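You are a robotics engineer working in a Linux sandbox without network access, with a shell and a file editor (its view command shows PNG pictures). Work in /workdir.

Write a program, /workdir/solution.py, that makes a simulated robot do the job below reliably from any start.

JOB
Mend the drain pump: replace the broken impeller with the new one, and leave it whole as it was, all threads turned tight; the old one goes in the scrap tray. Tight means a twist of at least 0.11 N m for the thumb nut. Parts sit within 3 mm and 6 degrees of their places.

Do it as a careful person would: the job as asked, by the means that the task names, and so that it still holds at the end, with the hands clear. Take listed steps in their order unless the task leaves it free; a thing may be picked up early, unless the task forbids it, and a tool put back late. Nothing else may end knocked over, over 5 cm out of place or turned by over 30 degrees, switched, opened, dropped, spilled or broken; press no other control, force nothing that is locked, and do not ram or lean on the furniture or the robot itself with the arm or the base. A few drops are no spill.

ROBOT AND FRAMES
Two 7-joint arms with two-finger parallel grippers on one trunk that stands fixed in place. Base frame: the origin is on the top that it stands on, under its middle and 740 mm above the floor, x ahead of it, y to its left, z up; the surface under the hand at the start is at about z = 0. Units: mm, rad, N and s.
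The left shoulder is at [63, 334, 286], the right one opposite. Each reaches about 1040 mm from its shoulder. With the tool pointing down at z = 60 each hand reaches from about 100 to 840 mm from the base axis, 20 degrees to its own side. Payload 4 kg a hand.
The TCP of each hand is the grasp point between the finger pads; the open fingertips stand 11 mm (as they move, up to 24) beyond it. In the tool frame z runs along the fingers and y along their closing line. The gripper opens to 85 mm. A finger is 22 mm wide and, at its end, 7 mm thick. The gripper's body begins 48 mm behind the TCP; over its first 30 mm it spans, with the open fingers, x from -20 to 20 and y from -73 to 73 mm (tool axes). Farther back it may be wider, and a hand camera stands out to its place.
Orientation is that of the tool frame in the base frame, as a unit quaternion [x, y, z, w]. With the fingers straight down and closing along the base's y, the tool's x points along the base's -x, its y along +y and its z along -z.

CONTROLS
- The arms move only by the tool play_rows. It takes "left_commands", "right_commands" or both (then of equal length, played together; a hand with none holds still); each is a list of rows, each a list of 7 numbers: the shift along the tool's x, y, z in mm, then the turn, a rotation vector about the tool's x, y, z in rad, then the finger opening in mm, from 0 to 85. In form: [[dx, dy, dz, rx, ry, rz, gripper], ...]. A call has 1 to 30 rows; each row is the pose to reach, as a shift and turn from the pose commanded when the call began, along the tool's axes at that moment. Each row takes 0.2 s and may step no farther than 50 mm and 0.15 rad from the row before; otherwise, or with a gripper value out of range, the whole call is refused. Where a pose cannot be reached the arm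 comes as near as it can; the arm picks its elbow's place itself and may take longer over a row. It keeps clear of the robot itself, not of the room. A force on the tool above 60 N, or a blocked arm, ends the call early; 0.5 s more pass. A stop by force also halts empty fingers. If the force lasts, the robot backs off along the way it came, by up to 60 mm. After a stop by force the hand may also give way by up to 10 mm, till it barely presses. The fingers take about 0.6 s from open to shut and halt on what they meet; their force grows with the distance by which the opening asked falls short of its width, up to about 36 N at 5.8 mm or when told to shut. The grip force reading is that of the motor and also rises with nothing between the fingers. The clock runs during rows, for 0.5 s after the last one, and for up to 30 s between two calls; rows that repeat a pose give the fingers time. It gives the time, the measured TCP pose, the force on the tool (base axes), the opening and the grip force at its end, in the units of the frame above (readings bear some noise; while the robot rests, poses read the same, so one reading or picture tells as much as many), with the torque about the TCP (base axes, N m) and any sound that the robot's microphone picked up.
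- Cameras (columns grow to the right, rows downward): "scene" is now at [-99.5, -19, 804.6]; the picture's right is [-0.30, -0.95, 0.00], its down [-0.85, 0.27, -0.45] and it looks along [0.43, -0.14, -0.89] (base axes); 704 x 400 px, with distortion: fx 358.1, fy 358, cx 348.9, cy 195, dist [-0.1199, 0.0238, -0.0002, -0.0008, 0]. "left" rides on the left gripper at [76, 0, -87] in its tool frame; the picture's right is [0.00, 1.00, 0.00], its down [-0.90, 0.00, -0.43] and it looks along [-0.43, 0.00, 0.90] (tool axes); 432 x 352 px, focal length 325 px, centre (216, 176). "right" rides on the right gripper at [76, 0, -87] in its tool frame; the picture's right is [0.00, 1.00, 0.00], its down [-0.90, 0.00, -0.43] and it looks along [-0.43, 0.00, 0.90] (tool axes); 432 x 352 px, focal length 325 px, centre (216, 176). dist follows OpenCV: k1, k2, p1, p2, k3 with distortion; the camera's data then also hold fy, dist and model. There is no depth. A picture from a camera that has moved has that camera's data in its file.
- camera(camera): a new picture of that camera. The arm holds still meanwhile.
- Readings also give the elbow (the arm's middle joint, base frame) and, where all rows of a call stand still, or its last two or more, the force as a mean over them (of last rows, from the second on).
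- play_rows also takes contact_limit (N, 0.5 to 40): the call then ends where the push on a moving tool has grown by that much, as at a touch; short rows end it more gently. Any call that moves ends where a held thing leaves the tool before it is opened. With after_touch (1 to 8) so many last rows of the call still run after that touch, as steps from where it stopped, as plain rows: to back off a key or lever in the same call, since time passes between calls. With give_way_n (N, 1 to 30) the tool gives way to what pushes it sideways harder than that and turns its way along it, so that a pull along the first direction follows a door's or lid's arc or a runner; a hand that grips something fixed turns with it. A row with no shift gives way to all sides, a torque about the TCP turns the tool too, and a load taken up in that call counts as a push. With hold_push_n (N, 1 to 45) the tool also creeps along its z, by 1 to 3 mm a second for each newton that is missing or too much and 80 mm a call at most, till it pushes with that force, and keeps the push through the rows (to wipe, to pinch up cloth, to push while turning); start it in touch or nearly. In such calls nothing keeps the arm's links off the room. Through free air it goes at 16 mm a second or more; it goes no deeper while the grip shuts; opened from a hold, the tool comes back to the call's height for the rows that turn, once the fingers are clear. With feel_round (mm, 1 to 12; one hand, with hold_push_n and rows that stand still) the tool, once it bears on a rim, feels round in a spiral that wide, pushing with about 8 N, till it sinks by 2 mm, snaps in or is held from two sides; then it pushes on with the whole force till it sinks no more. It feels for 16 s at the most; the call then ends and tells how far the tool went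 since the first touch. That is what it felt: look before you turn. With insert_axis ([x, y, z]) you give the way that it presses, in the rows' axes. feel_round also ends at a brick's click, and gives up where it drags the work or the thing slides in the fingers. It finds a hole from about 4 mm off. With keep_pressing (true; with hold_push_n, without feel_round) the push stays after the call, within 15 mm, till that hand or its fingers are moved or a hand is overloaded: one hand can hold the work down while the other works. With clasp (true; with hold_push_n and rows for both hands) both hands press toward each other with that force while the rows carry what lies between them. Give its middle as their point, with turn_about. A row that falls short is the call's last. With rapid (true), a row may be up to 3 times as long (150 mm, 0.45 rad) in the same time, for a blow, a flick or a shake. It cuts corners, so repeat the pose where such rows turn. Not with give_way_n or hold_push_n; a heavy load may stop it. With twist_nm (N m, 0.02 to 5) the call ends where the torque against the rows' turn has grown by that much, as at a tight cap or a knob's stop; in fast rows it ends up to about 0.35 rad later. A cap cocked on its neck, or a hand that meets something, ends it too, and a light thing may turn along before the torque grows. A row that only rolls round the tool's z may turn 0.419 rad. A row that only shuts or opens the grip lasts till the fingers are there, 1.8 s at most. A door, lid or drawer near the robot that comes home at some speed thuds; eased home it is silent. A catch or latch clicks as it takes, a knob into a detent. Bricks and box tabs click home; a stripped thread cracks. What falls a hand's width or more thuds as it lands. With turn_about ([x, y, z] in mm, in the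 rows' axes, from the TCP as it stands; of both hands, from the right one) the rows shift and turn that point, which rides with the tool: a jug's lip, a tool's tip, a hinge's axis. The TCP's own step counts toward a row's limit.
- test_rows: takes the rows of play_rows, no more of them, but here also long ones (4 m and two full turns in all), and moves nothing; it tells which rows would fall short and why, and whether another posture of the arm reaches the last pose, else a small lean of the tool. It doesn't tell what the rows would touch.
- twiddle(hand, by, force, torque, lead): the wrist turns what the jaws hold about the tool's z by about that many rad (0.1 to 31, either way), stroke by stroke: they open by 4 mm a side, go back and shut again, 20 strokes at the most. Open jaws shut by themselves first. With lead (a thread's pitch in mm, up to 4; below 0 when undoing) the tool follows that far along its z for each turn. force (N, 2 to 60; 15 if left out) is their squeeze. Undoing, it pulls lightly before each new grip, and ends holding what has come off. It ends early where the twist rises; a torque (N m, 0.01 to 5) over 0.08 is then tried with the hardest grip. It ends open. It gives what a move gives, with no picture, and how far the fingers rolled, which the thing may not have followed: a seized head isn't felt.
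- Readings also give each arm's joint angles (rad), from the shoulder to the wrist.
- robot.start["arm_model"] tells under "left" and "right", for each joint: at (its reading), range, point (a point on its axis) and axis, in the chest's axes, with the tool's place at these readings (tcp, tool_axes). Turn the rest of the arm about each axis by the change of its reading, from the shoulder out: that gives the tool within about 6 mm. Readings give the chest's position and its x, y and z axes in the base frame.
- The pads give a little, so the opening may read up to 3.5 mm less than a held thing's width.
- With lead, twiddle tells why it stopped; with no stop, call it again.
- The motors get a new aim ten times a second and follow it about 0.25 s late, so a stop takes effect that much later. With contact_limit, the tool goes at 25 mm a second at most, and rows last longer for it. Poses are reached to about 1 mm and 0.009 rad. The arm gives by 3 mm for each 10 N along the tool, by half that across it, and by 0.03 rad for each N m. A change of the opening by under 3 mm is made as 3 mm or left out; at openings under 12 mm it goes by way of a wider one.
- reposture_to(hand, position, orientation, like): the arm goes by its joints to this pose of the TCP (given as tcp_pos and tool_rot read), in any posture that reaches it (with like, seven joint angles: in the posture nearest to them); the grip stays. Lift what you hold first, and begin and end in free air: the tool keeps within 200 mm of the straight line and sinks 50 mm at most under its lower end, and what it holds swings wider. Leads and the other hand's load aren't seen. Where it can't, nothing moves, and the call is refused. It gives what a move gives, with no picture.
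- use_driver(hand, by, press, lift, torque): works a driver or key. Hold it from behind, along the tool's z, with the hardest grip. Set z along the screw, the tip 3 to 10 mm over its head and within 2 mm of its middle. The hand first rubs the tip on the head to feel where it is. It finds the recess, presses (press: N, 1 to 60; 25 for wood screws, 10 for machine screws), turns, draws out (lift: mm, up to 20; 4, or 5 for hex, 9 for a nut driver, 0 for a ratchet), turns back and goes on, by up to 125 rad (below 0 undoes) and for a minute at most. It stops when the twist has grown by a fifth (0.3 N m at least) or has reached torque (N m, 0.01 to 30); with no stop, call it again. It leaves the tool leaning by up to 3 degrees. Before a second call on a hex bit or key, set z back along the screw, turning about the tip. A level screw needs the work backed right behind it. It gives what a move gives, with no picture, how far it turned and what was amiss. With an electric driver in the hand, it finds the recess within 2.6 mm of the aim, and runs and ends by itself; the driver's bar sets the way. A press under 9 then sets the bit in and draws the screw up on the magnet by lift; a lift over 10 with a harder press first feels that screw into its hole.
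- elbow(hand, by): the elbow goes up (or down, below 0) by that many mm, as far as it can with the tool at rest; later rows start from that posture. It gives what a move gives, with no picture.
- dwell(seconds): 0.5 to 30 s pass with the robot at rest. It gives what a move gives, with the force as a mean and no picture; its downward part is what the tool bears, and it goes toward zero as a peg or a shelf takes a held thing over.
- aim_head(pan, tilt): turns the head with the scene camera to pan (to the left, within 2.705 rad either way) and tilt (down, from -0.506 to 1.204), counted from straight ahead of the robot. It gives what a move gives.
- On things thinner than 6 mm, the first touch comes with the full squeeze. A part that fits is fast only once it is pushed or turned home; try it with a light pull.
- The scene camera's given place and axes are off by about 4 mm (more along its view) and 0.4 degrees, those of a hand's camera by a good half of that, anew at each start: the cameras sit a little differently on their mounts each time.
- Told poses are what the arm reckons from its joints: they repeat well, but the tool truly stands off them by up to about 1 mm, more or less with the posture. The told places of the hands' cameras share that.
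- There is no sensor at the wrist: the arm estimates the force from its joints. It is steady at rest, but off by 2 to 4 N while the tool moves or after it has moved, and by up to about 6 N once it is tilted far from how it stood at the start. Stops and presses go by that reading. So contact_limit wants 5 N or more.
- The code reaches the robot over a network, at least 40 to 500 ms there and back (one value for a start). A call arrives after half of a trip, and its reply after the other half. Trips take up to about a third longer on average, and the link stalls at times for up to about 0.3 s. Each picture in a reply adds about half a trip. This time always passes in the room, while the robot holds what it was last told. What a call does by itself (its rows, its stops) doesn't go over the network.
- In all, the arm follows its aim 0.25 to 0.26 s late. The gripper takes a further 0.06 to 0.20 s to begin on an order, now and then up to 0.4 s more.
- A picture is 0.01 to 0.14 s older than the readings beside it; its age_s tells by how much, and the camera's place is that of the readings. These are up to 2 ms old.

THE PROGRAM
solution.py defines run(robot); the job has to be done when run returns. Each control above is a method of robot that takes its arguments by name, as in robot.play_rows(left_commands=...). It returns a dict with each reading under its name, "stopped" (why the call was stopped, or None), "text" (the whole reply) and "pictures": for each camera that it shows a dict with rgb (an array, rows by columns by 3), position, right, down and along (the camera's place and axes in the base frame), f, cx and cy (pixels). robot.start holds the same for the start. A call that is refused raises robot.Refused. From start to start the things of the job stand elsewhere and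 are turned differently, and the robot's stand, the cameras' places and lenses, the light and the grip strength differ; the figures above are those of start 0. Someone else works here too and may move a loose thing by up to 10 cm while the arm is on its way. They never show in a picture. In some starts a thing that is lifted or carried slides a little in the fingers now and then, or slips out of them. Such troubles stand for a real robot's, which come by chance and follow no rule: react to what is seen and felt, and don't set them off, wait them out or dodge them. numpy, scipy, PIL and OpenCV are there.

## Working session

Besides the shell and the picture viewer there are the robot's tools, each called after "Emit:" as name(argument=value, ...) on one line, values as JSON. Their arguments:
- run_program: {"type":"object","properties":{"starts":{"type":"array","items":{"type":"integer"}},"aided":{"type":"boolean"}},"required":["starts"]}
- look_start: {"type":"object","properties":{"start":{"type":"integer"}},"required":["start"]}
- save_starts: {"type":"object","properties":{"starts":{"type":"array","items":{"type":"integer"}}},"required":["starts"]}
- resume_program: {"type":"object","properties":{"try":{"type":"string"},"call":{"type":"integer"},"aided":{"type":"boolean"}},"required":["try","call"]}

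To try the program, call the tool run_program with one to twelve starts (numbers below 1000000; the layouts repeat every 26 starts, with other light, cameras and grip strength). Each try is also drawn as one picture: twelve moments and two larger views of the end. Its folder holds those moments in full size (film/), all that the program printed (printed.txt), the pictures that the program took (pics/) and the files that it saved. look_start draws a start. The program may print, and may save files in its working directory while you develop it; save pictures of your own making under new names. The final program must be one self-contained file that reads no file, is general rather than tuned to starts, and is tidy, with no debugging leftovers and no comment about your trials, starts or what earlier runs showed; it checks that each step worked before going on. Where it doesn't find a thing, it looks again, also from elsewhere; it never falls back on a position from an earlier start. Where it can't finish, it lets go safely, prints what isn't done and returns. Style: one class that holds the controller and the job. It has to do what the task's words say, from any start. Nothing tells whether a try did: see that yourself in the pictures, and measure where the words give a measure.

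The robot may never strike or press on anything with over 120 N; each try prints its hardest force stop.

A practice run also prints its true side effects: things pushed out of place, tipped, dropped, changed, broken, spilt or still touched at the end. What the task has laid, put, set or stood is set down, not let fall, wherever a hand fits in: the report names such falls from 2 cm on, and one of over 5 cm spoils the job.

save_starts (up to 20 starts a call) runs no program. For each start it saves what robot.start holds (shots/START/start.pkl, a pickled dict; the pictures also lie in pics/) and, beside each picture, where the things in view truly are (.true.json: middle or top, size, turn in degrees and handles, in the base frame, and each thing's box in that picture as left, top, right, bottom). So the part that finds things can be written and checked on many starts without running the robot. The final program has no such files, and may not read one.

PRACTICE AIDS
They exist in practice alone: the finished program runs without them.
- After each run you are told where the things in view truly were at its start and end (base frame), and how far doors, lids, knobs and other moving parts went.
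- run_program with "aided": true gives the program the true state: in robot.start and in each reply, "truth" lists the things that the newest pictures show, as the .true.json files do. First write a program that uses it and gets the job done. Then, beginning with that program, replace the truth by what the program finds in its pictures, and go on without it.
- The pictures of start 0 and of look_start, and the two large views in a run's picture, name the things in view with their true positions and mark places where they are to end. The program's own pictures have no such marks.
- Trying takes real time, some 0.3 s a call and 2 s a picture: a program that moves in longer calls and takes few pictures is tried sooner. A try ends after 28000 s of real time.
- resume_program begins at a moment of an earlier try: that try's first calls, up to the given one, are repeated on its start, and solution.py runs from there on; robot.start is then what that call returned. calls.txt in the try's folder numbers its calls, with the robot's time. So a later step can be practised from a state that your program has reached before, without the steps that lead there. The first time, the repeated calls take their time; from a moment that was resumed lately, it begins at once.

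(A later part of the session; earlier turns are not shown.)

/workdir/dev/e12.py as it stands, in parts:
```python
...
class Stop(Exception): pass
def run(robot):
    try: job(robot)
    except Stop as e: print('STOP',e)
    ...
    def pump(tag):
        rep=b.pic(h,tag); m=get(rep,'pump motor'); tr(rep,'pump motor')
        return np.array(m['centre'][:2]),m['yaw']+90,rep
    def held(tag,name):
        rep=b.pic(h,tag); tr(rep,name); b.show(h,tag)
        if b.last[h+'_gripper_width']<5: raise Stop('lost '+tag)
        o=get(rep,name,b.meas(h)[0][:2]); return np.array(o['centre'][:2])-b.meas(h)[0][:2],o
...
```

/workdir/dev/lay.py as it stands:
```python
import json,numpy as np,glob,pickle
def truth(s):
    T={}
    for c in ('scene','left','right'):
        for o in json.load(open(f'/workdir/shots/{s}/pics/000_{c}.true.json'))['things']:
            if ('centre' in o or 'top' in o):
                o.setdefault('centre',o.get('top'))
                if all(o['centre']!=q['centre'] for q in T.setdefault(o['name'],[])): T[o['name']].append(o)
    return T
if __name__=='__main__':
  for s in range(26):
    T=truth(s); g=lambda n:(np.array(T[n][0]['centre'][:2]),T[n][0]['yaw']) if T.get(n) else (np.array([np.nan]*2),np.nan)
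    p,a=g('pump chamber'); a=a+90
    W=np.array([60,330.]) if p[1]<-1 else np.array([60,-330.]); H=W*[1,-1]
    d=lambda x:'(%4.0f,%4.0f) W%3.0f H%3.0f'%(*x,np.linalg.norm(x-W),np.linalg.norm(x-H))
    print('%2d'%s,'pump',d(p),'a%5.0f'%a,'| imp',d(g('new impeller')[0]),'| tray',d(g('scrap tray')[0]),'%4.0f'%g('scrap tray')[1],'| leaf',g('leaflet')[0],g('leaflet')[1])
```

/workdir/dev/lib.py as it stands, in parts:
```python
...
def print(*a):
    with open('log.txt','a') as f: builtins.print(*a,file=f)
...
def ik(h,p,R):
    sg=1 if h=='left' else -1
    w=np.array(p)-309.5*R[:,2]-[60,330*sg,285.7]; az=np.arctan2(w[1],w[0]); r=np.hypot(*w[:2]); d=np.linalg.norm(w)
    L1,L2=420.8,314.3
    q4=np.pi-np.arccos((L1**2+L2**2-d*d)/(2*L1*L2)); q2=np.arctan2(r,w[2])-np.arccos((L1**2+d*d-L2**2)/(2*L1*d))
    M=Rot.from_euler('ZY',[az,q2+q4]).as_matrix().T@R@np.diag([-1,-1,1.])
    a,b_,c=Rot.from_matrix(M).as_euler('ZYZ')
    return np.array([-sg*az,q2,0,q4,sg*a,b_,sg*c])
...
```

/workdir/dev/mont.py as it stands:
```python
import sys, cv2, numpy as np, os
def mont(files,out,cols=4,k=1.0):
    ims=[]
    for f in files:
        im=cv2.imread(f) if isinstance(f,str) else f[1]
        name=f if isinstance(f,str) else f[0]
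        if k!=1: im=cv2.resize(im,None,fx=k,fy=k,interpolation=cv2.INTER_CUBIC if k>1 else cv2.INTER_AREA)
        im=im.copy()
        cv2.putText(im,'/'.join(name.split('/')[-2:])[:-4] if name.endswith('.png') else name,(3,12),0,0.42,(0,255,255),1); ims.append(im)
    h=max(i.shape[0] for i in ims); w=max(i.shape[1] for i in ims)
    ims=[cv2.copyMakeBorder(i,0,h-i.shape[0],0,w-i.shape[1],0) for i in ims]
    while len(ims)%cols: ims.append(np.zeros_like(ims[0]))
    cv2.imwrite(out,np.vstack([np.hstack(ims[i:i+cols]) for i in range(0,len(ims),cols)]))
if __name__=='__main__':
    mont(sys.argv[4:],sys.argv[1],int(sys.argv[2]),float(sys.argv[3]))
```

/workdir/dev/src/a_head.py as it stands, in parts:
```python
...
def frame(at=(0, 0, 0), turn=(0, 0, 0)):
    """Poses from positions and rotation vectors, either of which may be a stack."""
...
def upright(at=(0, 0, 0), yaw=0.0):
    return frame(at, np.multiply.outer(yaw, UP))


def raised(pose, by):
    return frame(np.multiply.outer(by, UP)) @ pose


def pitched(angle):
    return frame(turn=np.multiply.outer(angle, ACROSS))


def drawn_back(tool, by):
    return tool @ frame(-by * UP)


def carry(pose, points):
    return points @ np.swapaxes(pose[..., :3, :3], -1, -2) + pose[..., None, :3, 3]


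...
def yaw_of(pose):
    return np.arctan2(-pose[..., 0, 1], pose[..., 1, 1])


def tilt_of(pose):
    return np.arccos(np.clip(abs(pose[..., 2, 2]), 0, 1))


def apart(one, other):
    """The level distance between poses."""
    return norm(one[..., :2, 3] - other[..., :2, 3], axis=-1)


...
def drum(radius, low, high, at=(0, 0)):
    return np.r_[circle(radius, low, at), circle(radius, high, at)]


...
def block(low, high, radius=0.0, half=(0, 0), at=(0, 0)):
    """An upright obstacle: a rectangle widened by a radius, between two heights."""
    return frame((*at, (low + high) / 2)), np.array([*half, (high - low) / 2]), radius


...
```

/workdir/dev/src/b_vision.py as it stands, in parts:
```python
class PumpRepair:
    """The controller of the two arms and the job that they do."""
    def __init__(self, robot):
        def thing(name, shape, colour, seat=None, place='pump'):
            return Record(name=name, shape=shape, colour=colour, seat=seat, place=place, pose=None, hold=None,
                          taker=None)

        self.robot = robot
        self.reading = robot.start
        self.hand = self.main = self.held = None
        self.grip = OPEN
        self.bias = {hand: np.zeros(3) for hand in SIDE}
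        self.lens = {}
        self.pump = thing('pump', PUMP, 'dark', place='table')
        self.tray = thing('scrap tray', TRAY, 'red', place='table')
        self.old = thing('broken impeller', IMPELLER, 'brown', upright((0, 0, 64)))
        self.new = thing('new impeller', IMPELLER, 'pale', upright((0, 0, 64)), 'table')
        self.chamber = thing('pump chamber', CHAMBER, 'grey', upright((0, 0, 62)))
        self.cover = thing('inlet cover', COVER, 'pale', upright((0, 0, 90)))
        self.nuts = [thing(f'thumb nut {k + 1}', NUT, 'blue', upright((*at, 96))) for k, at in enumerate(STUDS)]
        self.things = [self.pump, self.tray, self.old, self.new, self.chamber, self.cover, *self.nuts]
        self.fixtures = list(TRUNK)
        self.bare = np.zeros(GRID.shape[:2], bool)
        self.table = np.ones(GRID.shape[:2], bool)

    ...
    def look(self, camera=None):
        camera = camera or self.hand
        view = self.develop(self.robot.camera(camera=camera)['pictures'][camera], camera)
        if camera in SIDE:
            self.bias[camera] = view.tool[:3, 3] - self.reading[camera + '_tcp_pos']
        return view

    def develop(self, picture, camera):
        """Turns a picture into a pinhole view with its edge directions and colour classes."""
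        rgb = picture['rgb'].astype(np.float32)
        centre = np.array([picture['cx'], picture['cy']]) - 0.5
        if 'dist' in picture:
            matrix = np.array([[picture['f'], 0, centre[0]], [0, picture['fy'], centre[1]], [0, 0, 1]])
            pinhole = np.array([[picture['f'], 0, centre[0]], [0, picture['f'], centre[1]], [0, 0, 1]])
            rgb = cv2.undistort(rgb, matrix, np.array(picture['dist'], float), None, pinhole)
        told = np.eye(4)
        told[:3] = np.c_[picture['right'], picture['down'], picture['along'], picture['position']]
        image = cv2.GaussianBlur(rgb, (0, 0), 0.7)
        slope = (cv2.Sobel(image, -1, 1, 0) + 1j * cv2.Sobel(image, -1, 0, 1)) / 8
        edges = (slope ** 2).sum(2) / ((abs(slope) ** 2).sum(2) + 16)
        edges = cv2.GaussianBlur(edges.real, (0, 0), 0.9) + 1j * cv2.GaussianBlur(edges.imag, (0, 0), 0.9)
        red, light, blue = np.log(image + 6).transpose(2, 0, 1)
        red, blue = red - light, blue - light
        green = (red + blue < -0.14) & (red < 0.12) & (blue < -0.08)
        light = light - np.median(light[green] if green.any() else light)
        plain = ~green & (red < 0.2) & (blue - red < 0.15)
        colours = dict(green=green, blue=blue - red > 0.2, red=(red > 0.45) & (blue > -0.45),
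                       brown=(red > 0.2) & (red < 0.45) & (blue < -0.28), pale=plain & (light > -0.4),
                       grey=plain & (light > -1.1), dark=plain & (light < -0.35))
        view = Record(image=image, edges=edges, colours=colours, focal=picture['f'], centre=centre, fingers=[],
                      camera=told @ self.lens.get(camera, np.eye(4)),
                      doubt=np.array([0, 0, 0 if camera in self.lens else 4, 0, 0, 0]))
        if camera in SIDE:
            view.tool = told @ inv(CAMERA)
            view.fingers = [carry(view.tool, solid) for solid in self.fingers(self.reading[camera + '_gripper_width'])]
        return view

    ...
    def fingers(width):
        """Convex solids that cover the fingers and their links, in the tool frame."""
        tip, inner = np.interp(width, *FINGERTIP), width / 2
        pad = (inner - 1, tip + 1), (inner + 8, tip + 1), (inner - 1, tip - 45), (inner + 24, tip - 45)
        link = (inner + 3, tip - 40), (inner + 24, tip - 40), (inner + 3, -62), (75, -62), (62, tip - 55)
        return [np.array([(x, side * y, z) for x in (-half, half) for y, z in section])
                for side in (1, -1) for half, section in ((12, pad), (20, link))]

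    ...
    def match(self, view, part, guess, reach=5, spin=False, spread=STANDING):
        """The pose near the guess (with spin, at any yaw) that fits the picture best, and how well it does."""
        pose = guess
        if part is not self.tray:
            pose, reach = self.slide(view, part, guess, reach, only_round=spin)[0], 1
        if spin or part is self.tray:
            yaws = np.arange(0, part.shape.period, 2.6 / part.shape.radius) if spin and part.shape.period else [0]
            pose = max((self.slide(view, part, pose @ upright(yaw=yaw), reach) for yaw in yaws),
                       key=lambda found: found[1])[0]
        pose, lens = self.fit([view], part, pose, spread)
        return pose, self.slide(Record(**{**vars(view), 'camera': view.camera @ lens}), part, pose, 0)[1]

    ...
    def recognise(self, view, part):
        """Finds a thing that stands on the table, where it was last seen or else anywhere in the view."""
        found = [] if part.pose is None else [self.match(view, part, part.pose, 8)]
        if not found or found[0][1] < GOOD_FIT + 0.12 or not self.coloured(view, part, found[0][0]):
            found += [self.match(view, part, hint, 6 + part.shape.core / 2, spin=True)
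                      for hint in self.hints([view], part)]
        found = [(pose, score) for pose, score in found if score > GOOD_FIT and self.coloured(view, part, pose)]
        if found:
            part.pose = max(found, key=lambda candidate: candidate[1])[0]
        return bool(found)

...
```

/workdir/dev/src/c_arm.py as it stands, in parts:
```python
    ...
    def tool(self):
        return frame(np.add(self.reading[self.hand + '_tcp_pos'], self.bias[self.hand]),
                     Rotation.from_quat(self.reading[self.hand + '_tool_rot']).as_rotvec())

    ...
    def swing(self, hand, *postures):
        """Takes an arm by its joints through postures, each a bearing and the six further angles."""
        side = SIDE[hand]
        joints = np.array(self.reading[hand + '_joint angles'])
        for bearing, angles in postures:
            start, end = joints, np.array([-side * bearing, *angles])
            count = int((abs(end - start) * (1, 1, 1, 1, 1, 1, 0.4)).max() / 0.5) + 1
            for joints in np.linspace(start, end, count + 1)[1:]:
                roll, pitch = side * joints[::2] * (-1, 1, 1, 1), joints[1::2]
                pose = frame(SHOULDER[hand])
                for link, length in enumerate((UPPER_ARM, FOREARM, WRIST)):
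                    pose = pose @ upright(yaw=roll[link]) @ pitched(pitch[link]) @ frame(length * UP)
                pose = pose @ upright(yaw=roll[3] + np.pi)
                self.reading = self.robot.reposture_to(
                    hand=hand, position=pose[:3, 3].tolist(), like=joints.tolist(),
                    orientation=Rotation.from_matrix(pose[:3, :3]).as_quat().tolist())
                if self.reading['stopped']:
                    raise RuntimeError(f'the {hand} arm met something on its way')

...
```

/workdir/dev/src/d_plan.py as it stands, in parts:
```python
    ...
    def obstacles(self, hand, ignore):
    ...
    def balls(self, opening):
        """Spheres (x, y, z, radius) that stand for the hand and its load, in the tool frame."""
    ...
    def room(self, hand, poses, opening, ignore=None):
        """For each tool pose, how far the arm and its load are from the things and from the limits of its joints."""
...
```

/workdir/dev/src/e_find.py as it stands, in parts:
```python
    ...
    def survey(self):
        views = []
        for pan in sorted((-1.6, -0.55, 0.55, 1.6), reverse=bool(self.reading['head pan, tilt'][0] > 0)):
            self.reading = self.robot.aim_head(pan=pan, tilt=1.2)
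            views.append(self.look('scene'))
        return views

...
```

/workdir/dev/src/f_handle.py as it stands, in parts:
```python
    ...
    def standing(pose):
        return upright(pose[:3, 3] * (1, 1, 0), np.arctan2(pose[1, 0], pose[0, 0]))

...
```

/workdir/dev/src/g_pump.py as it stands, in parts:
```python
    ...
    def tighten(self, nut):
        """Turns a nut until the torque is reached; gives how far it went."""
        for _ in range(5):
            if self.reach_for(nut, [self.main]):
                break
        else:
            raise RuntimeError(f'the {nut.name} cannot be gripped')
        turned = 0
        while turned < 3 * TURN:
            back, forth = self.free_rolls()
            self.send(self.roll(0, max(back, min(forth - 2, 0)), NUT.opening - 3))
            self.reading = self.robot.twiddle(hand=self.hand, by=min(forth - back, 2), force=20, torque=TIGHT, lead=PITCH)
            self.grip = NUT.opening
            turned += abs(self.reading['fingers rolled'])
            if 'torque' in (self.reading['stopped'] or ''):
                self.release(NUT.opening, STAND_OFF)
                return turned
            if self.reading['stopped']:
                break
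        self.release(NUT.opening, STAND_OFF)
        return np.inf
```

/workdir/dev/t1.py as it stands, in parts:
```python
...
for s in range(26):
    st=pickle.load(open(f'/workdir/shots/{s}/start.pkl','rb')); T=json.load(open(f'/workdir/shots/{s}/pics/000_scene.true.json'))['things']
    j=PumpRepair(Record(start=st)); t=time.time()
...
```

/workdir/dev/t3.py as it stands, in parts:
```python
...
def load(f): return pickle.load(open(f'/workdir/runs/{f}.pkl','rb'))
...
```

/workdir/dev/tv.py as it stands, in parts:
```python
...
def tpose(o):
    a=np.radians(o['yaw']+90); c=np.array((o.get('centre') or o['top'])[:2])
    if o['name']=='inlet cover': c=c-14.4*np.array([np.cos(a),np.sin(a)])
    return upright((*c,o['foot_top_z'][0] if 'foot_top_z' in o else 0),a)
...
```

```bash
cd /workdir/dev; cat > rp.py <<'E'
def rep(f,a,b,n=1):
    f='/workdir/dev/src/'+f; s=open(f).read(); assert s.count(a)>=1,(f,a); assert n==0 or s.count(a)==n,(s.count(a),a); open(f,'w').write(s.replace(a,b))
E
python - <<'E'
from rp import rep
rep('b_vision.py',"""            yaws = np.arange(0, part.shape.period, 2.6 / part.shape.radius) if spin and part.shape.period else [0]
""","""            count = int(spin * part.shape.period * part.shape.radius / 2.6) + 1
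            yaws = (np.arange(count) - count // 2) * part.shape.period / count
""")
rep('b_vision.py',"[self.match(view, part, part.pose, 8)]","[self.match(view, part, part.pose, 8, spin=part is not self.pump)]")
E
cat > mock.py <<'E'
"""offline stand-in for the robot: kinematics, crude contact, flat rendering"""
from tv import *
import lay, lib, traceback
class Refused(Exception): pass
COL=dict(pump=(70,68,72),tray=(190,50,45),old=(150,100,45),new=(225,222,210),chamber=(140,135,140),cover=(215,205,185),nut=(40,80,160))
class Mock:
    Refused=Refused
    def __init__(m,s,seed=0,mover=None,slip=None):
        m.rng=np.random.default_rng(seed+s); st=pickle.load(open(f'/workdir/shots/{s}/start.pkl','rb')); T=lay.truth(s)
        m.w=PumpRepair(Record(start=st)); w=m.w; m.st=st
        g=lambda n:tpose(T[n][0])
        w.pump.pose=g('pump chamber'); w.pump.pose[2,3]=0; w.new.pose=g('new impeller'); w.tray.pose=g('scrap tray'); w.tray.pose[2,3]=0; w.new.pose[2,3]=0
        L=g('leaflet') if 'leaflet' in T else upright((-190,204*np.sign(w.pump.pose[1,3]),0),np.pi)
        m.leaf=L@frame((-96,0,0)); m.leaf[2,3]=0
        c,h,r=block(0,305,1,(0,210)); m.true_fix=[(m.leaf@pitched(LEAFLET.slope)@c,h,r)]
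        for at in (1540,0),(0,1700):
            c,h,r=block(0,1500,0,(1000,1000),at); m.true_fix.append((w.pump.pose@c,h,r))
        w.fixtures=m.true_fix
        m.T={h:frame(st[h+'_tcp_pos'],Rotation.from_quat(st[h+'_tool_rot']).as_rotvec()) for h in SIDE}
        m.q={h:np.array(st[h+'_joint angles']) for h in SIDE}; m.g={h:85. for h in SIDE}; m.head=st['head pan, tilt']; m.t=0; m.held={h:None for h in SIDE}
        for p in w.things:
            if p.place=='pump': p.pose=w.pump.pose@p.seat; p.place='table'; p.on=True
            else: p.on=False
            p.thread=6.5 if p.shape is NUT else 0
        m.lens={h:frame(m.rng.normal(0,[1,1,2.5]),m.rng.normal(0,.003,3)) for h in SIDE}
        m.mover=mover; m.slip=slip; m.minroom=99; m.calls=0; m.pics=0; m.notes=[]; m.grasps=0; m.lean=0
        m.start=dict(m.read(),pictures=dict(scene=m.render('scene')))
    def note(m,*a): m.notes.append('%.0f '%m.t+' '.join(map(str,a)))
    def read(m,stopped=None):
        m.calls+=1; r=dict(time=m.t,stopped=stopped,text='',pictures={}); r['head pan, tilt']=list(m.head)
        for h in SIDE:
            r[h+'_tcp_pos']=list(m.T[h][:3,3]); r[h+'_tool_rot']=list(Rotation.from_matrix(m.T[h][:3,:3]).as_quat()); r[h+'_joint angles']=list(m.q[h]); r[h+'_gripper_width']=m.g[h]
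        return r
    def render(m,cam):
        w=m.w
        if cam=='scene':
            told=upright((-100,-19,805),m.head[0])@pitched(np.pi/2+m.head[1])@upright(yaw=-np.pi/2); C=told@frame(m.rng.normal(0,2,3),m.rng.normal(0,.004,3)); f,W,H=358,704,400
        else: told=m.T[cam]@CAMERA; C=told@m.lens[cam]; f,W,H=325,432,352
        k=2; im=np.zeros((H*k,W*k,3),np.uint8); im[:]=(150,105,60); ctr=np.array([W/2,H/2])
        def px(P):
            l=(P-C[:3,3])@C[:3,:3]
            if (l[:,2]<20).any():
                a,b=l[l[:,2]>=20],l[l[:,2]<20]
                if not len(a): return None
                t=(a[:,None,2]-20)/(a[:,None,2]-b[None,:,2]); l=np.r_[a,(a[:,None]+t[...,None]*(b[None]-a[:,None])).reshape(-1,3)]
            return ((f*l[:,:2]/l[:,2:]+ctr)*k-.5).clip(-30000,30000)
        def fill(P,c):
            u=px(P)
            if u is not None: cv2.fillConvexPoly(im,cv2.convexHull(np.round(u*16).astype(np.int32)),tuple(float(x) for x in np.clip(c,0,255)),cv2.LINE_8,4)
        fill(carry(w.pump.pose,np.array([(x,y,0.) for x in(-160,540) for y in(-700,700)])),(160,175,120))
        items=[(5,carry(m.leaf,bar(0,193,420,0,2)),(215,205,185),0),(100,carry(m.leaf@pitched(LEAFLET.slope),bar(0,1,420,0,305)),(235,230,215),0)]
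        for p in w.things:
            key='nut' if p.shape is NUT else [n for n in COL if n!='nut' and getattr(w,n) is p][0]; c=np.array(COL[key],float)
            for i,sd in enumerate(p.shape.solids):
                P=carry(p.pose,sd); cc=np.array((200,200,205.)) if key=='pump' and i==0 else np.array((170,160,150.)) if key=='pump' and i>1 else c
                items.append((P[:,2].max(),P,cc*(.8-.07*(i%3)),0))
                if key!='tray': items.append((P[:,2].max()+.01,P[sd[:,2]>sd[:,2].max()-.01],cc*(1-.1*(i%2)),0))
            for i,rg in enumerate(sorted(p.shape.rings,key=lambda r:-np.ptp(r[:,0]))):
                P=carry(p.pose,rg); small=np.ptp(rg[:,0])<25 and len(rg)>8 and abs(np.ptp(rg[:,0])-13.8)>1
                items.append((P[:,2].max()+.02+.001*i,P,c*(.45 if small else 1.1),0))
        for h in SIDE: items.append((300,drum(47,0,340,SHOULDER[h][:2]),(225,222,220),0))
        items.append((150,drum(50,0,150),(70,72,95),0))
        if cam in SIDE: items+=[(900,carry(m.T[cam],s*(0.9,1,1)+(0,np.sign(s[0,1])*1.5,-1.5)),(35,33,30),0) for s in w.fingers(m.g[cam])]
        for z,P,c,_ in sorted(items,key=lambda i:i[0]): fill(P,c)
        im=cv2.resize(im,(W,H),interpolation=cv2.INTER_AREA); m.pics+=1; m.lastim=im
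        return dict(rgb=im,position=told[:3,3],right=told[:3,0],down=told[:3,1],along=told[:3,2],f=f,cx=W/2,cy=H/2)
    def camera(m,camera): m.t+=.5; return dict(pictures={camera:m.render(camera)},text='')
    def aim_head(m,pan,tilt): m.head=[pan,tilt]; m.t+=2; return m.read()
    def check(m,h,T):
        w=m.w; w.held=None; th=w.things; w.things=[]; w.fixtures=m.true_fix; r=w.room(h,T[None],m.g[h])[0]
        pts=carry(T,w.balls(m.g[h])[:,:3]); sz=w.balls(m.g[h])[:,3]; best=99
        for c,half,rad in m.true_fix:
            b=abs((pts-c[:3,3])@c[:3,:3])-half; best=min(best,(norm(b.clip(0),axis=1)-rad-sz).min())
        w.things=th
        if best<m.minroom: m.minroom=best
    def reach(m,h,T):
        d=norm(drawn_back(T,WRIST)[:3,3]-SHOULDER[h])
        w=m.w; w.held=None; b=w.balls(m.g[h]); pts=carry(T,b[:,:3]); col=min((norm(pts[:,:2]-s[:2],axis=1)-b[:,3]+1000*(pts[:,2]>380)).min() for s in SHOULDER.values())
        return 243<d<734 and col>58
    def reposture_to(m,hand,position,orientation,like):
        m.T[hand]=frame(position,Rotation.from_quat(orientation).as_rotvec()); m.q[hand]=np.array(like); m.t+=2; m.check(hand,m.T[hand]); return m.read()
    def test_rows(m,**kw):
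        (k,rows),=kw.items(); h=k.split('_')[0]; assert len(rows)<=30; m.t+=.3
        bad=[i+1 for i,r in enumerate(rows) if not m.reach(h,m.T[h]@frame(r[:3],r[3:6]))]
        return dict(text=f'would fall short: row {bad[0]}' if bad else 'every row is in reach')
    def support(m,p):
        w=m.w; P=p.pose; low=p.shape.radius*np.sin(tilt_of(P))
        if apart(P,w.pump.pose)<75:
            seats=[n.seat for n in w.nuts] if p.shape is NUT else [p.seat]; S=w.pump.pose@min(seats,key=lambda s:apart(P,w.pump.pose@s))
            e=apart(P,S)+(50*abs((yaw_of(P)-yaw_of(S)+np.pi)%TURN-np.pi) if p.shape.period==TURN else 0)
            if e<1.5 or P[2,3]<p.shape.entry-1: return (102-min(p.thread,6) if p.shape is NUT else S[2,3]),S
            return p.shape.entry,None
        return (4 if apart(P,w.tray.pose)<30 else 0)+low,None
    def play_rows(m,contact_limit=None,**kw):
        (k,rows),=kw.items(); h=k.split('_')[0]; w=m.w
        if not 1<=len(rows)<=30: raise Refused('rows')
        prev=np.zeros(6)
        for r in rows:
            d=np.array(r[:6])-prev; prev=np.array(r[:6])
            if norm(d[:3])>50 or norm(d[3:])>(.419 if norm(d[3:5])<1e-6 else .15) or not 0<=r[6]<=85: raise Refused(f'step {d}')
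        T0=m.T[h]; noise=frame(m.rng.normal(0,.3,3)*(norm(rows[-1][:2])>1e-9)); stopped=None; prev=np.zeros(6)
        for r in rows:
            T=noise@T0@frame(r[:3],r[3:6]); roll=r[5]-prev[5]; m.t+=max(.2,abs(roll)/1.15,norm(np.array(r[:3])-prev[:3])/25 if contact_limit else 0); prev=np.array(r[:6])
            if not m.reach(h,T): m.note('out of reach',h,T[:3,3]); continue
            m.T[h]=T; m.check(h,T); p=m.held[h]
            if p is not None:
                if p.shape is NUT and p.on and abs(roll)>.01 and norm(r[:2])<1e-9:
                    p.thread=float(np.clip(p.thread+roll/TURN,0,6.5)); p.pose[2,3]=102-min(p.thread,6); p.hold=inv(T)@p.pose
                elif p.shape is NUT and p.thread>0 and (T@p.hold)[2,3]>p.pose[2,3]+2: stopped='force'; m.note('pulled threaded nut',p.thread); break
                else:
                    p.pose=T@p.hold; z,S=m.support(p); p.on=S is not None and p.pose[2,3]<p.shape.entry
                    if p.pose[2,3]<z-.01:
                        m.T[h]=raised(T,z-p.pose[2,3]); p.pose=m.T[h]@p.hold; p.on=S is not None
                        if contact_limit: stopped='the force on the tool changed by as much as was asked'; break
                    if m.slip is not None and m.slip==m.grasps and apart(p.pose,w.pump.pose)>130 and p.pose[2,3]>40:
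                        m.slip=None; m.note('SLIP',p.name); p.pose=w.standing(p.pose); m.held[h]=None; m.g[h]=0; stopped='the held thing left the tool'; break
            if r[6]>m.g[h]+1 and p is not None:
                m.held[h]=None; z,S=m.support(p)
                if p.pose[2,3]-z>3: m.note('fall',p.name,p.pose[2,3]-z)
                p.pose=upright((*(p.pose if S is None else S)[:2,3],z-p.shape.radius*np.sin(tilt_of(p.pose))*(S is None)),yaw_of(S if S is not None and p.shape.period==TURN else p.pose))
            if m.held[h] is None:
                if abs(r[6]-m.g[h])>3: m.t+=.6
                was=m.g[h]; m.g[h]=r[6]
                if r[6]<was-1:
                    for p in w.things[2:]:
                        hold=inv(T)@p.pose; gp=hold@frame(p.shape.tips*UP+6*UP); tip=np.interp(p.shape.width,*FINGERTIP)-6
                        if r[6]<p.shape.width<was+1 and abs(gp[0,3])<8 and abs(gp[1,3])<(was-p.shape.width)/2+.5 and abs(gp[2,3]-tip)<9:
                            if not(p.shape is NUT and p.on): hold[1,3]=0; m.grasps+=1; m.lean=max(m.lean,np.degrees(tilt_of(T)))
                            p.hold=hold; m.held[h]=p; m.g[h]=p.shape.width; break
            if m.mover is not None and m.held[h] is None:
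                p=w.things[m.mover]
                if not p.on and apart(p.pose,T)<30 and T[2,3]<75 and m.g[h]>p.shape.width+3 and r[2]>0:
                    for _ in range(200):
                        a=m.rng.uniform(0,TURN); N=frame((90*np.cos(a),90*np.sin(a),0))@p.pose; l=(inv(w.pump.pose)@N)[:2,3]; lf=(inv(m.leaf)@N)[:2,3]; R=p.shape.radius
                        if all(apart(N,o.pose)>R+o.shape.radius+8 for o in w.things if o is not p) and l[0]>-150+R and min(norm(N[:2,3]-s[:2]) for s in [*SHOULDER.values(),np.zeros(3)])>R+75 and not(-R<lf[0]<193+R and abs(lf[1])<210+R):
                            p.pose=N; m.note('MOVED',p.name,N[:2,3]); break
                    m.mover=None
        m.t+=.8
        try: m.q[h]=lib.ik(h,m.T[h][:3,3],m.T[h][:3,:3])
        except Exception: pass
        if not np.isfinite(m.q[h]).all(): m.q[h]=np.nan_to_num(m.q[h])
        return m.read(stopped)
    def twiddle(m,hand,by,force,torque,lead):
        p=min(m.w.nuts,key=lambda n:apart(n.pose,m.T[hand])); d=min(by,(6.5-p.thread)*TURN+.1); p.thread=min(6.5,p.thread+d/TURN); p.pose[2,3]=102-min(6,p.thread); m.T[hand]=m.T[hand]@upright(yaw=d); m.g[hand]=31; m.t+=8
        m.q[hand]=lib.ik(hand,m.T[hand][:3,3],m.T[hand][:3,:3])
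        return dict(m.read('the twist at the wrist rose to the torque asked for' if d<by else None),**{'fingers rolled':d})
def one(s,**kw):
    m=Mock(s,**kw); j=PumpRepair(m); t=time.time(); log=[]
    for name in 'use find lay pick remove install discard spin tighten recover calibrate'.split():
        def wrap(f,name=name):
            def g(*a):
                if name!='use' or a[0]!=j.hand: log.append('%s%s'%(name,''.join(':'+(x.name.split()[-1][:4] if hasattr(x,'name') else str(x)[:5]) for x in a)))
                return f(*a)
            return g
        setattr(j,name,wrap(getattr(j,name)))
    fr=j.free_rolls; arcs=[]
    def g():
        r=fr(); arcs.append(int(np.degrees(r[1]-r[0]))); return r
    j.free_rolls=g
    try: j.run()
    except Exception: traceback.print_exc()
    w=m.w; ok=all(p.on for p in w.things[3:]) and apart(w.old.pose,w.tray.pose)<15 and all(n.thread>6.4 for n in w.nuts)
    print(s,'OK' if ok else 'FAIL','sim %.0f real %.0f calls %d pics %d minroom %.0f lean %.0f'%(m.t,time.time()-t,m.calls,m.pics,m.minroom,m.lean),'arcs',arcs[:3],m.notes[:8],'\n   ',' '.join(l for l in log if not l.startswith(('spin','tighten')))[:900],flush=True)
    if not ok: cv2.imwrite(f'/workdir/dev/mock{s}.png',m.lastim[...,::-1])
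    return m,j
if __name__=='__main__':
    for a in sys.argv[1:]:
        v=[int(x) if x else None for x in a.split(',')]+[None,None]
        one(v[0],mover=v[1],slip=v[2])
E
OMP_NUM_THREADS=1 timeout 500 python mock.py 7
```

```text
The pump is mended.
7 OK sim 1083 real 22 calls 241 pics 62 minroom 79 lean 15 arcs [264, 264, 264] [] 
    use:left calibrate remove:1 lay:1 remove:2 lay:2 remove:3 lay:3 remove:cove lay:cove remove:cham lay:cham remove:impe discard:impe discard:impe pick:impe install:impe lay:impe pick:impe install:impe pick:cham install:cham pick:cove install:cove pick:3 install:3 pick:2 install:2 pick:1 install:1
```

```bash
cd /workdir/dev; export OMP_NUM_THREADS=1 OPENBLAS_NUM_THREADS=1; (timeout 560 python mock.py 0 1 2 3 4 5 6 8 9 10 11 12 > mk1.txt 2>&1 &  timeout 560 python mock.py 13 14 15 16 17 18 19 20 21 22 23 24 25 > mk2.txt 2>&1; wait); cat mk1.txt mk2.txt | grep -v "is mended" | sed 's/calibrate remove:1 lay:1 remove:2 lay:2 remove:3 lay:3 remove:cove lay:cove remove:cham lay:cham/../; s/pick:cham install:cham pick:cove install:cove pick:3 install:3 pick:2 install:2 pick:1 install:1/../' | cut -c1-600
```

```text
0 OK sim 1237 real 21 calls 294 pics 60 minroom 26 lean 0 arcs [264, 264, 61] [] 
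    use:left .. remove:impe discard:impe pick:impe pick:impe install:impe ..
Stopped: the pump cannot be seen from enough sides. Not done: surveying the table; taking off the thumb nut 1; taking off the thumb nut 2; taking off the thumb nut 3; taking off the inlet cover; taking off the pump chamber; putting the broken impeller in the scrap tray; fitting the new impeller; fitting the pump chamber; fitting the inlet cover; fitting the thumb nut 3; fitting the thumb nut 2; fitting the thumb nut 1; tightening the thumb nuts.
1 FAIL sim 35 real 5 calls 18 pics 5 minroom 99 lean 0 arcs [] [] 
    use:right calibrate
Stopped: the pump cannot be seen from enough sides. Not done: surveying the table; taking off the thumb nut 1; taking off the thumb nut 2; taking off the thumb nut 3; taking off the inlet cover; taking off the pump chamber; putting the broken impeller in the scrap tray; fitting the new impeller; fitting the pump chamber; fitting the inlet cover; fitting the thumb nut 3; fitting the thumb nut 2; fitting the thumb nut 1; tightening the thumb nuts.
2 FAIL sim 37 real 5 calls 19 pics 5 minroom 99 lean 0 arcs [] [] 
    use:left calibrate
Stopped: the new impeller did not get to the pump. Not done: fitting the new impeller; fitting the pump chamber; fitting the inlet cover; fitting the thumb nut 3; fitting the thumb nut 2; fitting the thumb nut 1; tightening the thumb nuts.
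3 FAIL sim 601 real 19 calls 146 pics 55 minroom 33 lean 0 arcs [264, 264, 264] [] 
    use:left .. remove:impe discard:impe discard:impe pick:impe find:impe use:right pick:impe find:impe pick:impe find:impe pick:impe find:impe pick:impe find:impe pick:impe find:impe pick:impe find:impe pick:impe find:impe pick:impe find:impe pick:impe find:impe pick:impe find:impe pick:impe find:impe pick:impe find:impe pick:impe find:impe pick:impe find:impe pick:impe find:impe pick:impe find:impe pick:impe find:impe pick:impe find:impe pick:impe find:impe pick:impe find:impe pick:impe find:impe pick:impe find:impe pick:impe find:impe
Stopped: the pump cannot be seen from enough sides. Not done: surveying the table; taking off the thumb nut 1; taking off the thumb nut 2; taking off the thumb nut 3; taking off the inlet cover; taking off the pump chamber; putting the broken impeller in the scrap tray; fitting the new impeller; fitting the pump chamber; fitting the inlet cover; fitting the thumb nut 3; fitting the thumb nut 2; fitting the thumb nut 1; tightening the thumb nuts.
4 FAIL sim 37 real 5 calls 19 pics 5 minroom 99 lean 0 arcs [] [] 
    use:right calibrate
Stopped: the pump cannot be seen from enough sides. Not done: surveying the table; taking off the thumb nut 1; taking off the thumb nut 2; taking off the thumb nut 3; taking off the inlet cover; taking off the pump chamber; putting the broken impeller in the scrap tray; fitting the new impeller; fitting the pump chamber; fitting the inlet cover; fitting the thumb nut 3; fitting the thumb nut 2; fitting the thumb nut 1; tightening the thumb nuts.
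5 FAIL sim 35 real 5 calls 18 pics 5 minroom 99 lean 0 arcs [] [] 
    use:left calibrate
Stopped: the pump cannot be seen from enough sides. Not done: surveying the table; taking off the thumb nut 1; taking off the thumb nut 2; taking off the thumb nut 3; taking off the inlet cover; taking off the pump chamber; putting the broken impeller in the scrap tray; fitting the new impeller; fitting the pump chamber; fitting the inlet cover; fitting the thumb nut 3; fitting the thumb nut 2; fitting the thumb nut 1; tightening the thumb nuts.
6 FAIL sim 37 real 5 calls 19 pics 5 minroom 99 lean 0 arcs [] [] 
    use:left calibrate
8 OK sim 1248 real 26 calls 301 pics 61 minroom 65 lean 0 arcs [264, 61, 264] [] 
    use:right .. remove:impe discard:impe discard:impe pick:impe pick:impe install:impe ..
9 OK sim 1284 real 22 calls 310 pics 63 minroom 28 lean 8 arcs [264, 264, 61] [] 
    use:left .. remove:impe discard:impe discard:impe pick:impe pick:impe install:impe lay:impe pick:impe install:impe ..
Stopped: the pump cannot be seen from enough sides. Not done: surveying the table; taking off the thumb nut 1; taking off the thumb nut 2; taking off the thumb nut 3; taking off the inlet cover; taking off the pump chamber; putting the broken impeller in the scrap tray; fitting the new impeller; fitting the pump chamber; fitting the inlet cover; fitting the thumb nut 3; fitting the thumb nut 2; fitting the thumb nut 1; tightening the thumb nuts.
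10 FAIL sim 35 real 5 calls 18 pics 5 minroom 99 lean 0 arcs [] [] 
    use:right calibrate
Stopped: there is no free place for the inlet cover. Not done: taking off the inlet cover; taking off the pump chamber; putting the broken impeller in the scrap tray; fitting the new impeller; fitting the pump chamber; fitting the inlet cover; fitting the thumb nut 3; fitting the thumb nut 2; fitting the thumb nut 1; tightening the thumb nuts.
11 FAIL sim 491 real 11 calls 102 pics 23 minroom 39 lean 0 arcs [264, 132, 264] [] 
    use:right calibrate remove:1 lay:1 remove:2 lay:2 remove:3 lay:3 remove:cove lay:cove lay:cove
Stopped: the right arm cannot make way. Not done: fitting the new impeller; fitting the pump chamber; fitting the inlet cover; fitting the thumb nut 3; fitting the thumb nut 2; fitting the thumb nut 1; tightening the thumb nuts.
12 FAIL sim 724 real 19 calls 178 pics 44 minroom 1 lean 22 arcs [264, 264, 61] ['724 out of reach right [447.7  252.53 219.92]'] 
    use:left .. remove:impe discard:impe discard:impe pick:impe use:right find:impe pick:impe install:impe lay:impe pick:impe use:left
Stopped: there is no free place for the inlet cover. Not done: taking off the inlet cover; taking off the pump chamber; putting the broken impeller in the scrap tray; fitting the new impeller; fitting the pump chamber; fitting the inlet cover; fitting the thumb nut 3; fitting the thumb nut 2; fitting the thumb nut 1; tightening the thumb nuts.
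13 FAIL sim 484 real 12 calls 99 pics 23 minroom 99 lean 0 arcs [264, 136, 264] [] 
    use:left calibrate remove:1 lay:1 remove:2 lay:2 remove:3 lay:3 remove:cove lay:cove lay:cove
Stopped: the pump cannot be seen from enough sides. Not done: surveying the table; taking off the thumb nut 1; taking off the thumb nut 2; taking off the thumb nut 3; taking off the inlet cover; taking off the pump chamber; putting the broken impeller in the scrap tray; fitting the new impeller; fitting the pump chamber; fitting the inlet cover; fitting the thumb nut 3; fitting the thumb nut 2; fitting the thumb nut 1; tightening the thumb nuts.
14 FAIL sim 35 real 5 calls 18 pics 5 minroom 99 lean 0 arcs [] [] 
    use:right calibrate
15 OK sim 1095 real 21 calls 239 pics 61 minroom 19 lean 0 arcs [264, 264, 264] [] 
    use:left .. remove:impe discard:impe discard:impe discard:impe pick:impe install:impe ..
16 OK sim 1083 real 20 calls 238 pics 61 minroom 24 lean 0 arcs [264, 264, 264] [] 
    use:left .. remove:impe discard:impe discard:impe pick:impe pick:impe install:impe ..
Stopped: the pump cannot be seen from enough sides. Not done: surveying the table; taking off the thumb nut 1; taking off the thumb nut 2; taking off the thumb nut 3; taking off the inlet cover; taking off the pump chamber; putting the broken impeller in the scrap tray; fitting the new impeller; fitting the pump chamber; fitting the inlet cover; fitting the thumb nut 3; fitting the thumb nut 2; fitting the thumb nut 1; tightening the thumb nuts.
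17 FAIL sim 35 real 5 calls 18 pics 5 minroom 99 lean 0 arcs [] [] 
    use:right calibrate
Stopped: the pump cannot be seen from enough sides. Not done: surveying the table; taking off the thumb nut 1; taking off the thumb nut 2; taking off the thumb nut 3; taking off the inlet cover; taking off the pump chamber; putting the broken impeller in the scrap tray; fitting the new impeller; fitting the pump chamber; fitting the inlet cover; fitting the thumb nut 3; fitting the thumb nut 2; fitting the thumb nut 1; tightening the thumb nuts.
18 FAIL sim 37 real 5 calls 19 pics 5 minroom 99 lean 0 arcs [] [] 
    use:right calibrate
Stopped: the pump cannot be seen from enough sides. Not done: surveying the table; taking off the thumb nut 1; taking off the thumb nut 2; taking off the thumb nut 3; taking off the inlet cover; taking off the pump chamber; putting the broken impeller in the scrap tray; fitting the new impeller; fitting the pump chamber; fitting the inlet cover; fitting the thumb nut 3; fitting the thumb nut 2; fitting the thumb nut 1; tightening the thumb nuts.
19 FAIL sim 35 real 5 calls 18 pics 5 minroom 99 lean 0 arcs [] [] 
    use:left calibrate
Stopped: there is no free place for the thumb nut 3. Not done: taking off the thumb nut 3; taking off the inlet cover; taking off the pump chamber; putting the broken impeller in the scrap tray; fitting the new impeller; fitting the pump chamber; fitting the inlet cover; fitting the thumb nut 3; fitting the thumb nut 2; fitting the thumb nut 1; tightening the thumb nuts.
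20 FAIL sim 459 real 10 calls 90 pics 20 minroom 99 lean 0 arcs [264, 264, 136] [] 
    use:right calibrate remove:1 lay:1 remove:2 lay:2 remove:3 lay:3 lay:3
Stopped: the pump cannot be seen from enough sides. Not done: surveying the table; taking off the thumb nut 1; taking off the thumb nut 2; taking off the thumb nut 3; taking off the inlet cover; taking off the pump chamber; putting the broken impeller in the scrap tray; fitting the new impeller; fitting the pump chamber; fitting the inlet cover; fitting the thumb nut 3; fitting the thumb nut 2; fitting the thumb nut 1; tightening the thumb nuts.
21 FAIL sim 35 real 5 calls 18 pics 5 minroom 99 lean 0 arcs [] [] 
    use:right calibrate
Stopped: the pump cannot be seen from enough sides. Not done: surveying the table; taking off the thumb nut 1; taking off the thumb nut 2; taking off the thumb nut 3; taking off the inlet cover; taking off the pump chamber; putting the broken impeller in the scrap tray; fitting the new impeller; fitting the pump chamber; fitting the inlet cover; fitting the thumb nut 3; fitting the thumb nut 2; fitting the thumb nut 1; tightening the thumb nuts.
22 FAIL sim 37 real 5 calls 19 pics 5 minroom 99 lean 0 arcs [] [] 
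    use:right calibrate
Stopped: the pump cannot be seen from enough sides. Not done: surveying the table; taking off the thumb nut 1; taking off the thumb nut 2; taking off the thumb nut 3; taking off the inlet cover; taking off the pump chamber; putting the broken impeller in the scrap tray; fitting the new impeller; fitting the pump chamber; fitting the inlet cover; fitting the thumb nut 3; fitting the thumb nut 2; fitting the thumb nut 1; tightening the thumb nuts.
23 FAIL sim 37 real 5 calls 19 pics 5 minroom 99 lean 0 arcs [] [] 
    use:left calibrate
Stopped: the pump cannot be seen from enough sides. Not done: surveying the table; taking off the thumb nut 1; taking off the thumb nut 2; taking off the thumb nut 3; taking off the inlet cover; taking off the pump chamber; putting the broken impeller in the scrap tray; fitting the new impeller; fitting the pump chamber; fitting the inlet cover; fitting the thumb nut 3; fitting the thumb nut 2; fitting the thumb nut 1; tightening the thumb nuts.
24 FAIL sim 35 real 5 calls 18 pics 5 minroom 99 lean 0 arcs [] [] 
    use:right calibrate
Stopped: the pump cannot be seen from enough sides. Not done: surveying the table; taking off the thumb nut 1; taking off the thumb nut 2; taking off the thumb nut 3; taking off the inlet cover; taking off the pump chamber; putting the broken impeller in the scrap tray; fitting the new impeller; fitting the pump chamber; fitting the inlet cover; fitting the thumb nut 3; fitting the thumb nut 2; fitting the thumb nut 1; tightening the thumb nuts.
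25 FAIL sim 37 real 5 calls 19 pics 5 minroom 99 lean 0 arcs [] [] 
    use:right calibrate
```

```bash
cd /workdir/dev; export OMP_NUM_THREADS=1; cat > t4.py <<'E'
from mock import *
def why(j,hand,T,opening,ignore=None):
    ob=j.obstacles(hand,ignore); out=[]
    j.obstacles=lambda h,i: []; out.append(int(j.room(hand,T[None],opening)[0]))
    for o in ob:
        j.obstacles=lambda h,i: [o]; r=j.room(hand,T[None],opening)[0]
        if r<min(25,out[0]): out.append((o[0][:3,3].round().astype(int).tolist(),int(r)))
    del j.obstacles; return out
if __name__=='__main__':
    m,j=one(1)
    print(j.tool().round(2)); print([f[0][:3,3].round() for f in j.fixtures])
    for y in YAWS[::3]: print(why(j,j.hand,upright(j.pump.pose[:3,3]+190*UP,y)@DOWN,85))
    print(why(j,j.hand,j.tool(),85))
    m,j=one(13); im=(j.bare*128+j.table*64).astype(np.uint8)[::-1,::-1]; print(j.tool().round(2),why(j,j.hand,j.tool(),30))
    cv2.imwrite('m0.png',np.hstack([cv2.cvtColor(im,cv2.COLOR_GRAY2BGR)[90:442],m.lastim[...,::-1]]))
E
python t4.py | cut -c1-300
```

```text
Stopped: the pump cannot be seen from enough sides. Not done: surveying the table; taking off the thumb nut 1; taking off the thumb nut 2; taking off the thumb nut 3; taking off the inlet cover; taking off the pump chamber; putting the broken impeller in the scrap tray; fitting the new impeller; fit
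1 FAIL sim 35 real 5 calls 18 pics 5 minroom 99 lean 0 arcs [] [] 
    use:right calibrate
[[  0.21   0.98   0.   130.23]
 [  0.98  -0.21   0.    -6.71]
 [  0.    -0.    -1.   418.9 ]
 [  0.     0.     0.     1.  ]]
[array([ 0.,  0., 75.]), array([-135.,    0.,  425.]), array([ 60., 330., 175.]), array([  60., -330.,  175.]), array([1275., -854.,  750.]), array([1388., 1442.,  750.]), array([-1019.,  -963.,   750.]), array([358., 109., 137.]), array([368.,  95.,   5.])]
[61, ([60, 330, 175], 21)]
[-17, ([0, 0, 75], -17), ([-135, 0, 425], -17), ([60, 330, 175], -17), ([60, -330, 175], -17), ([1275, -854, 750], -17), ([1388, 1442, 750], -17), ([-1019, -963, 750], -17), ([358, 109, 137], -17), ([368, 95, 5], -17), ([-39, 404, 486], -17), ([183, 238, 6], -17), ([183, 238, 55], -17), ([335, 452, 
[-52, ([0, 0, 75], -52), ([-135, 0, 425], -52), ([60, 330, 175], -52), ([60, -330, 175], -52), ([1275, -854, 750], -52), ([1388, 1442, 750], -52), ([-1019, -963, 750], -52), ([358, 109, 137], -52), ([368, 95, 5], -52), ([-39, 404, 486], -52), ([183, 238, 6], -52), ([183, 238, 55], -52), ([335, 452, 
[25]
[69]
[69, ([60, 330, 175], 21)]
[69]
[69, ([60, 330, 175], 5)]
[31]
Stopped: there is no free place for the inlet cover. Not done: taking off the inlet cover; taking off the pump chamber; putting the broken impeller in the scrap tray; fitting the new impeller; fitting the pump chamber; fitting the inlet cover; fitting the thumb nut 3; fitting the thumb nut 2; fittin
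13 FAIL sim 484 real 12 calls 99 pics 23 minroom 99 lean 0 arcs [264, 136, 264] [] 
    use:left calibrate remove:1 lay:1 remove:2 lay:2 remove:3 lay:3 remove:cove lay:cove lay:cove
[[   0.     -1.      0.     89.79]
 [  -1.     -0.      0.   -150.03]
 [  -0.     -0.     -1.    220.04]
 [   0.      0.      0.      1.  ]] [80, ([90, -150, 184], 9), ([90, -150, 198], -11)]
```

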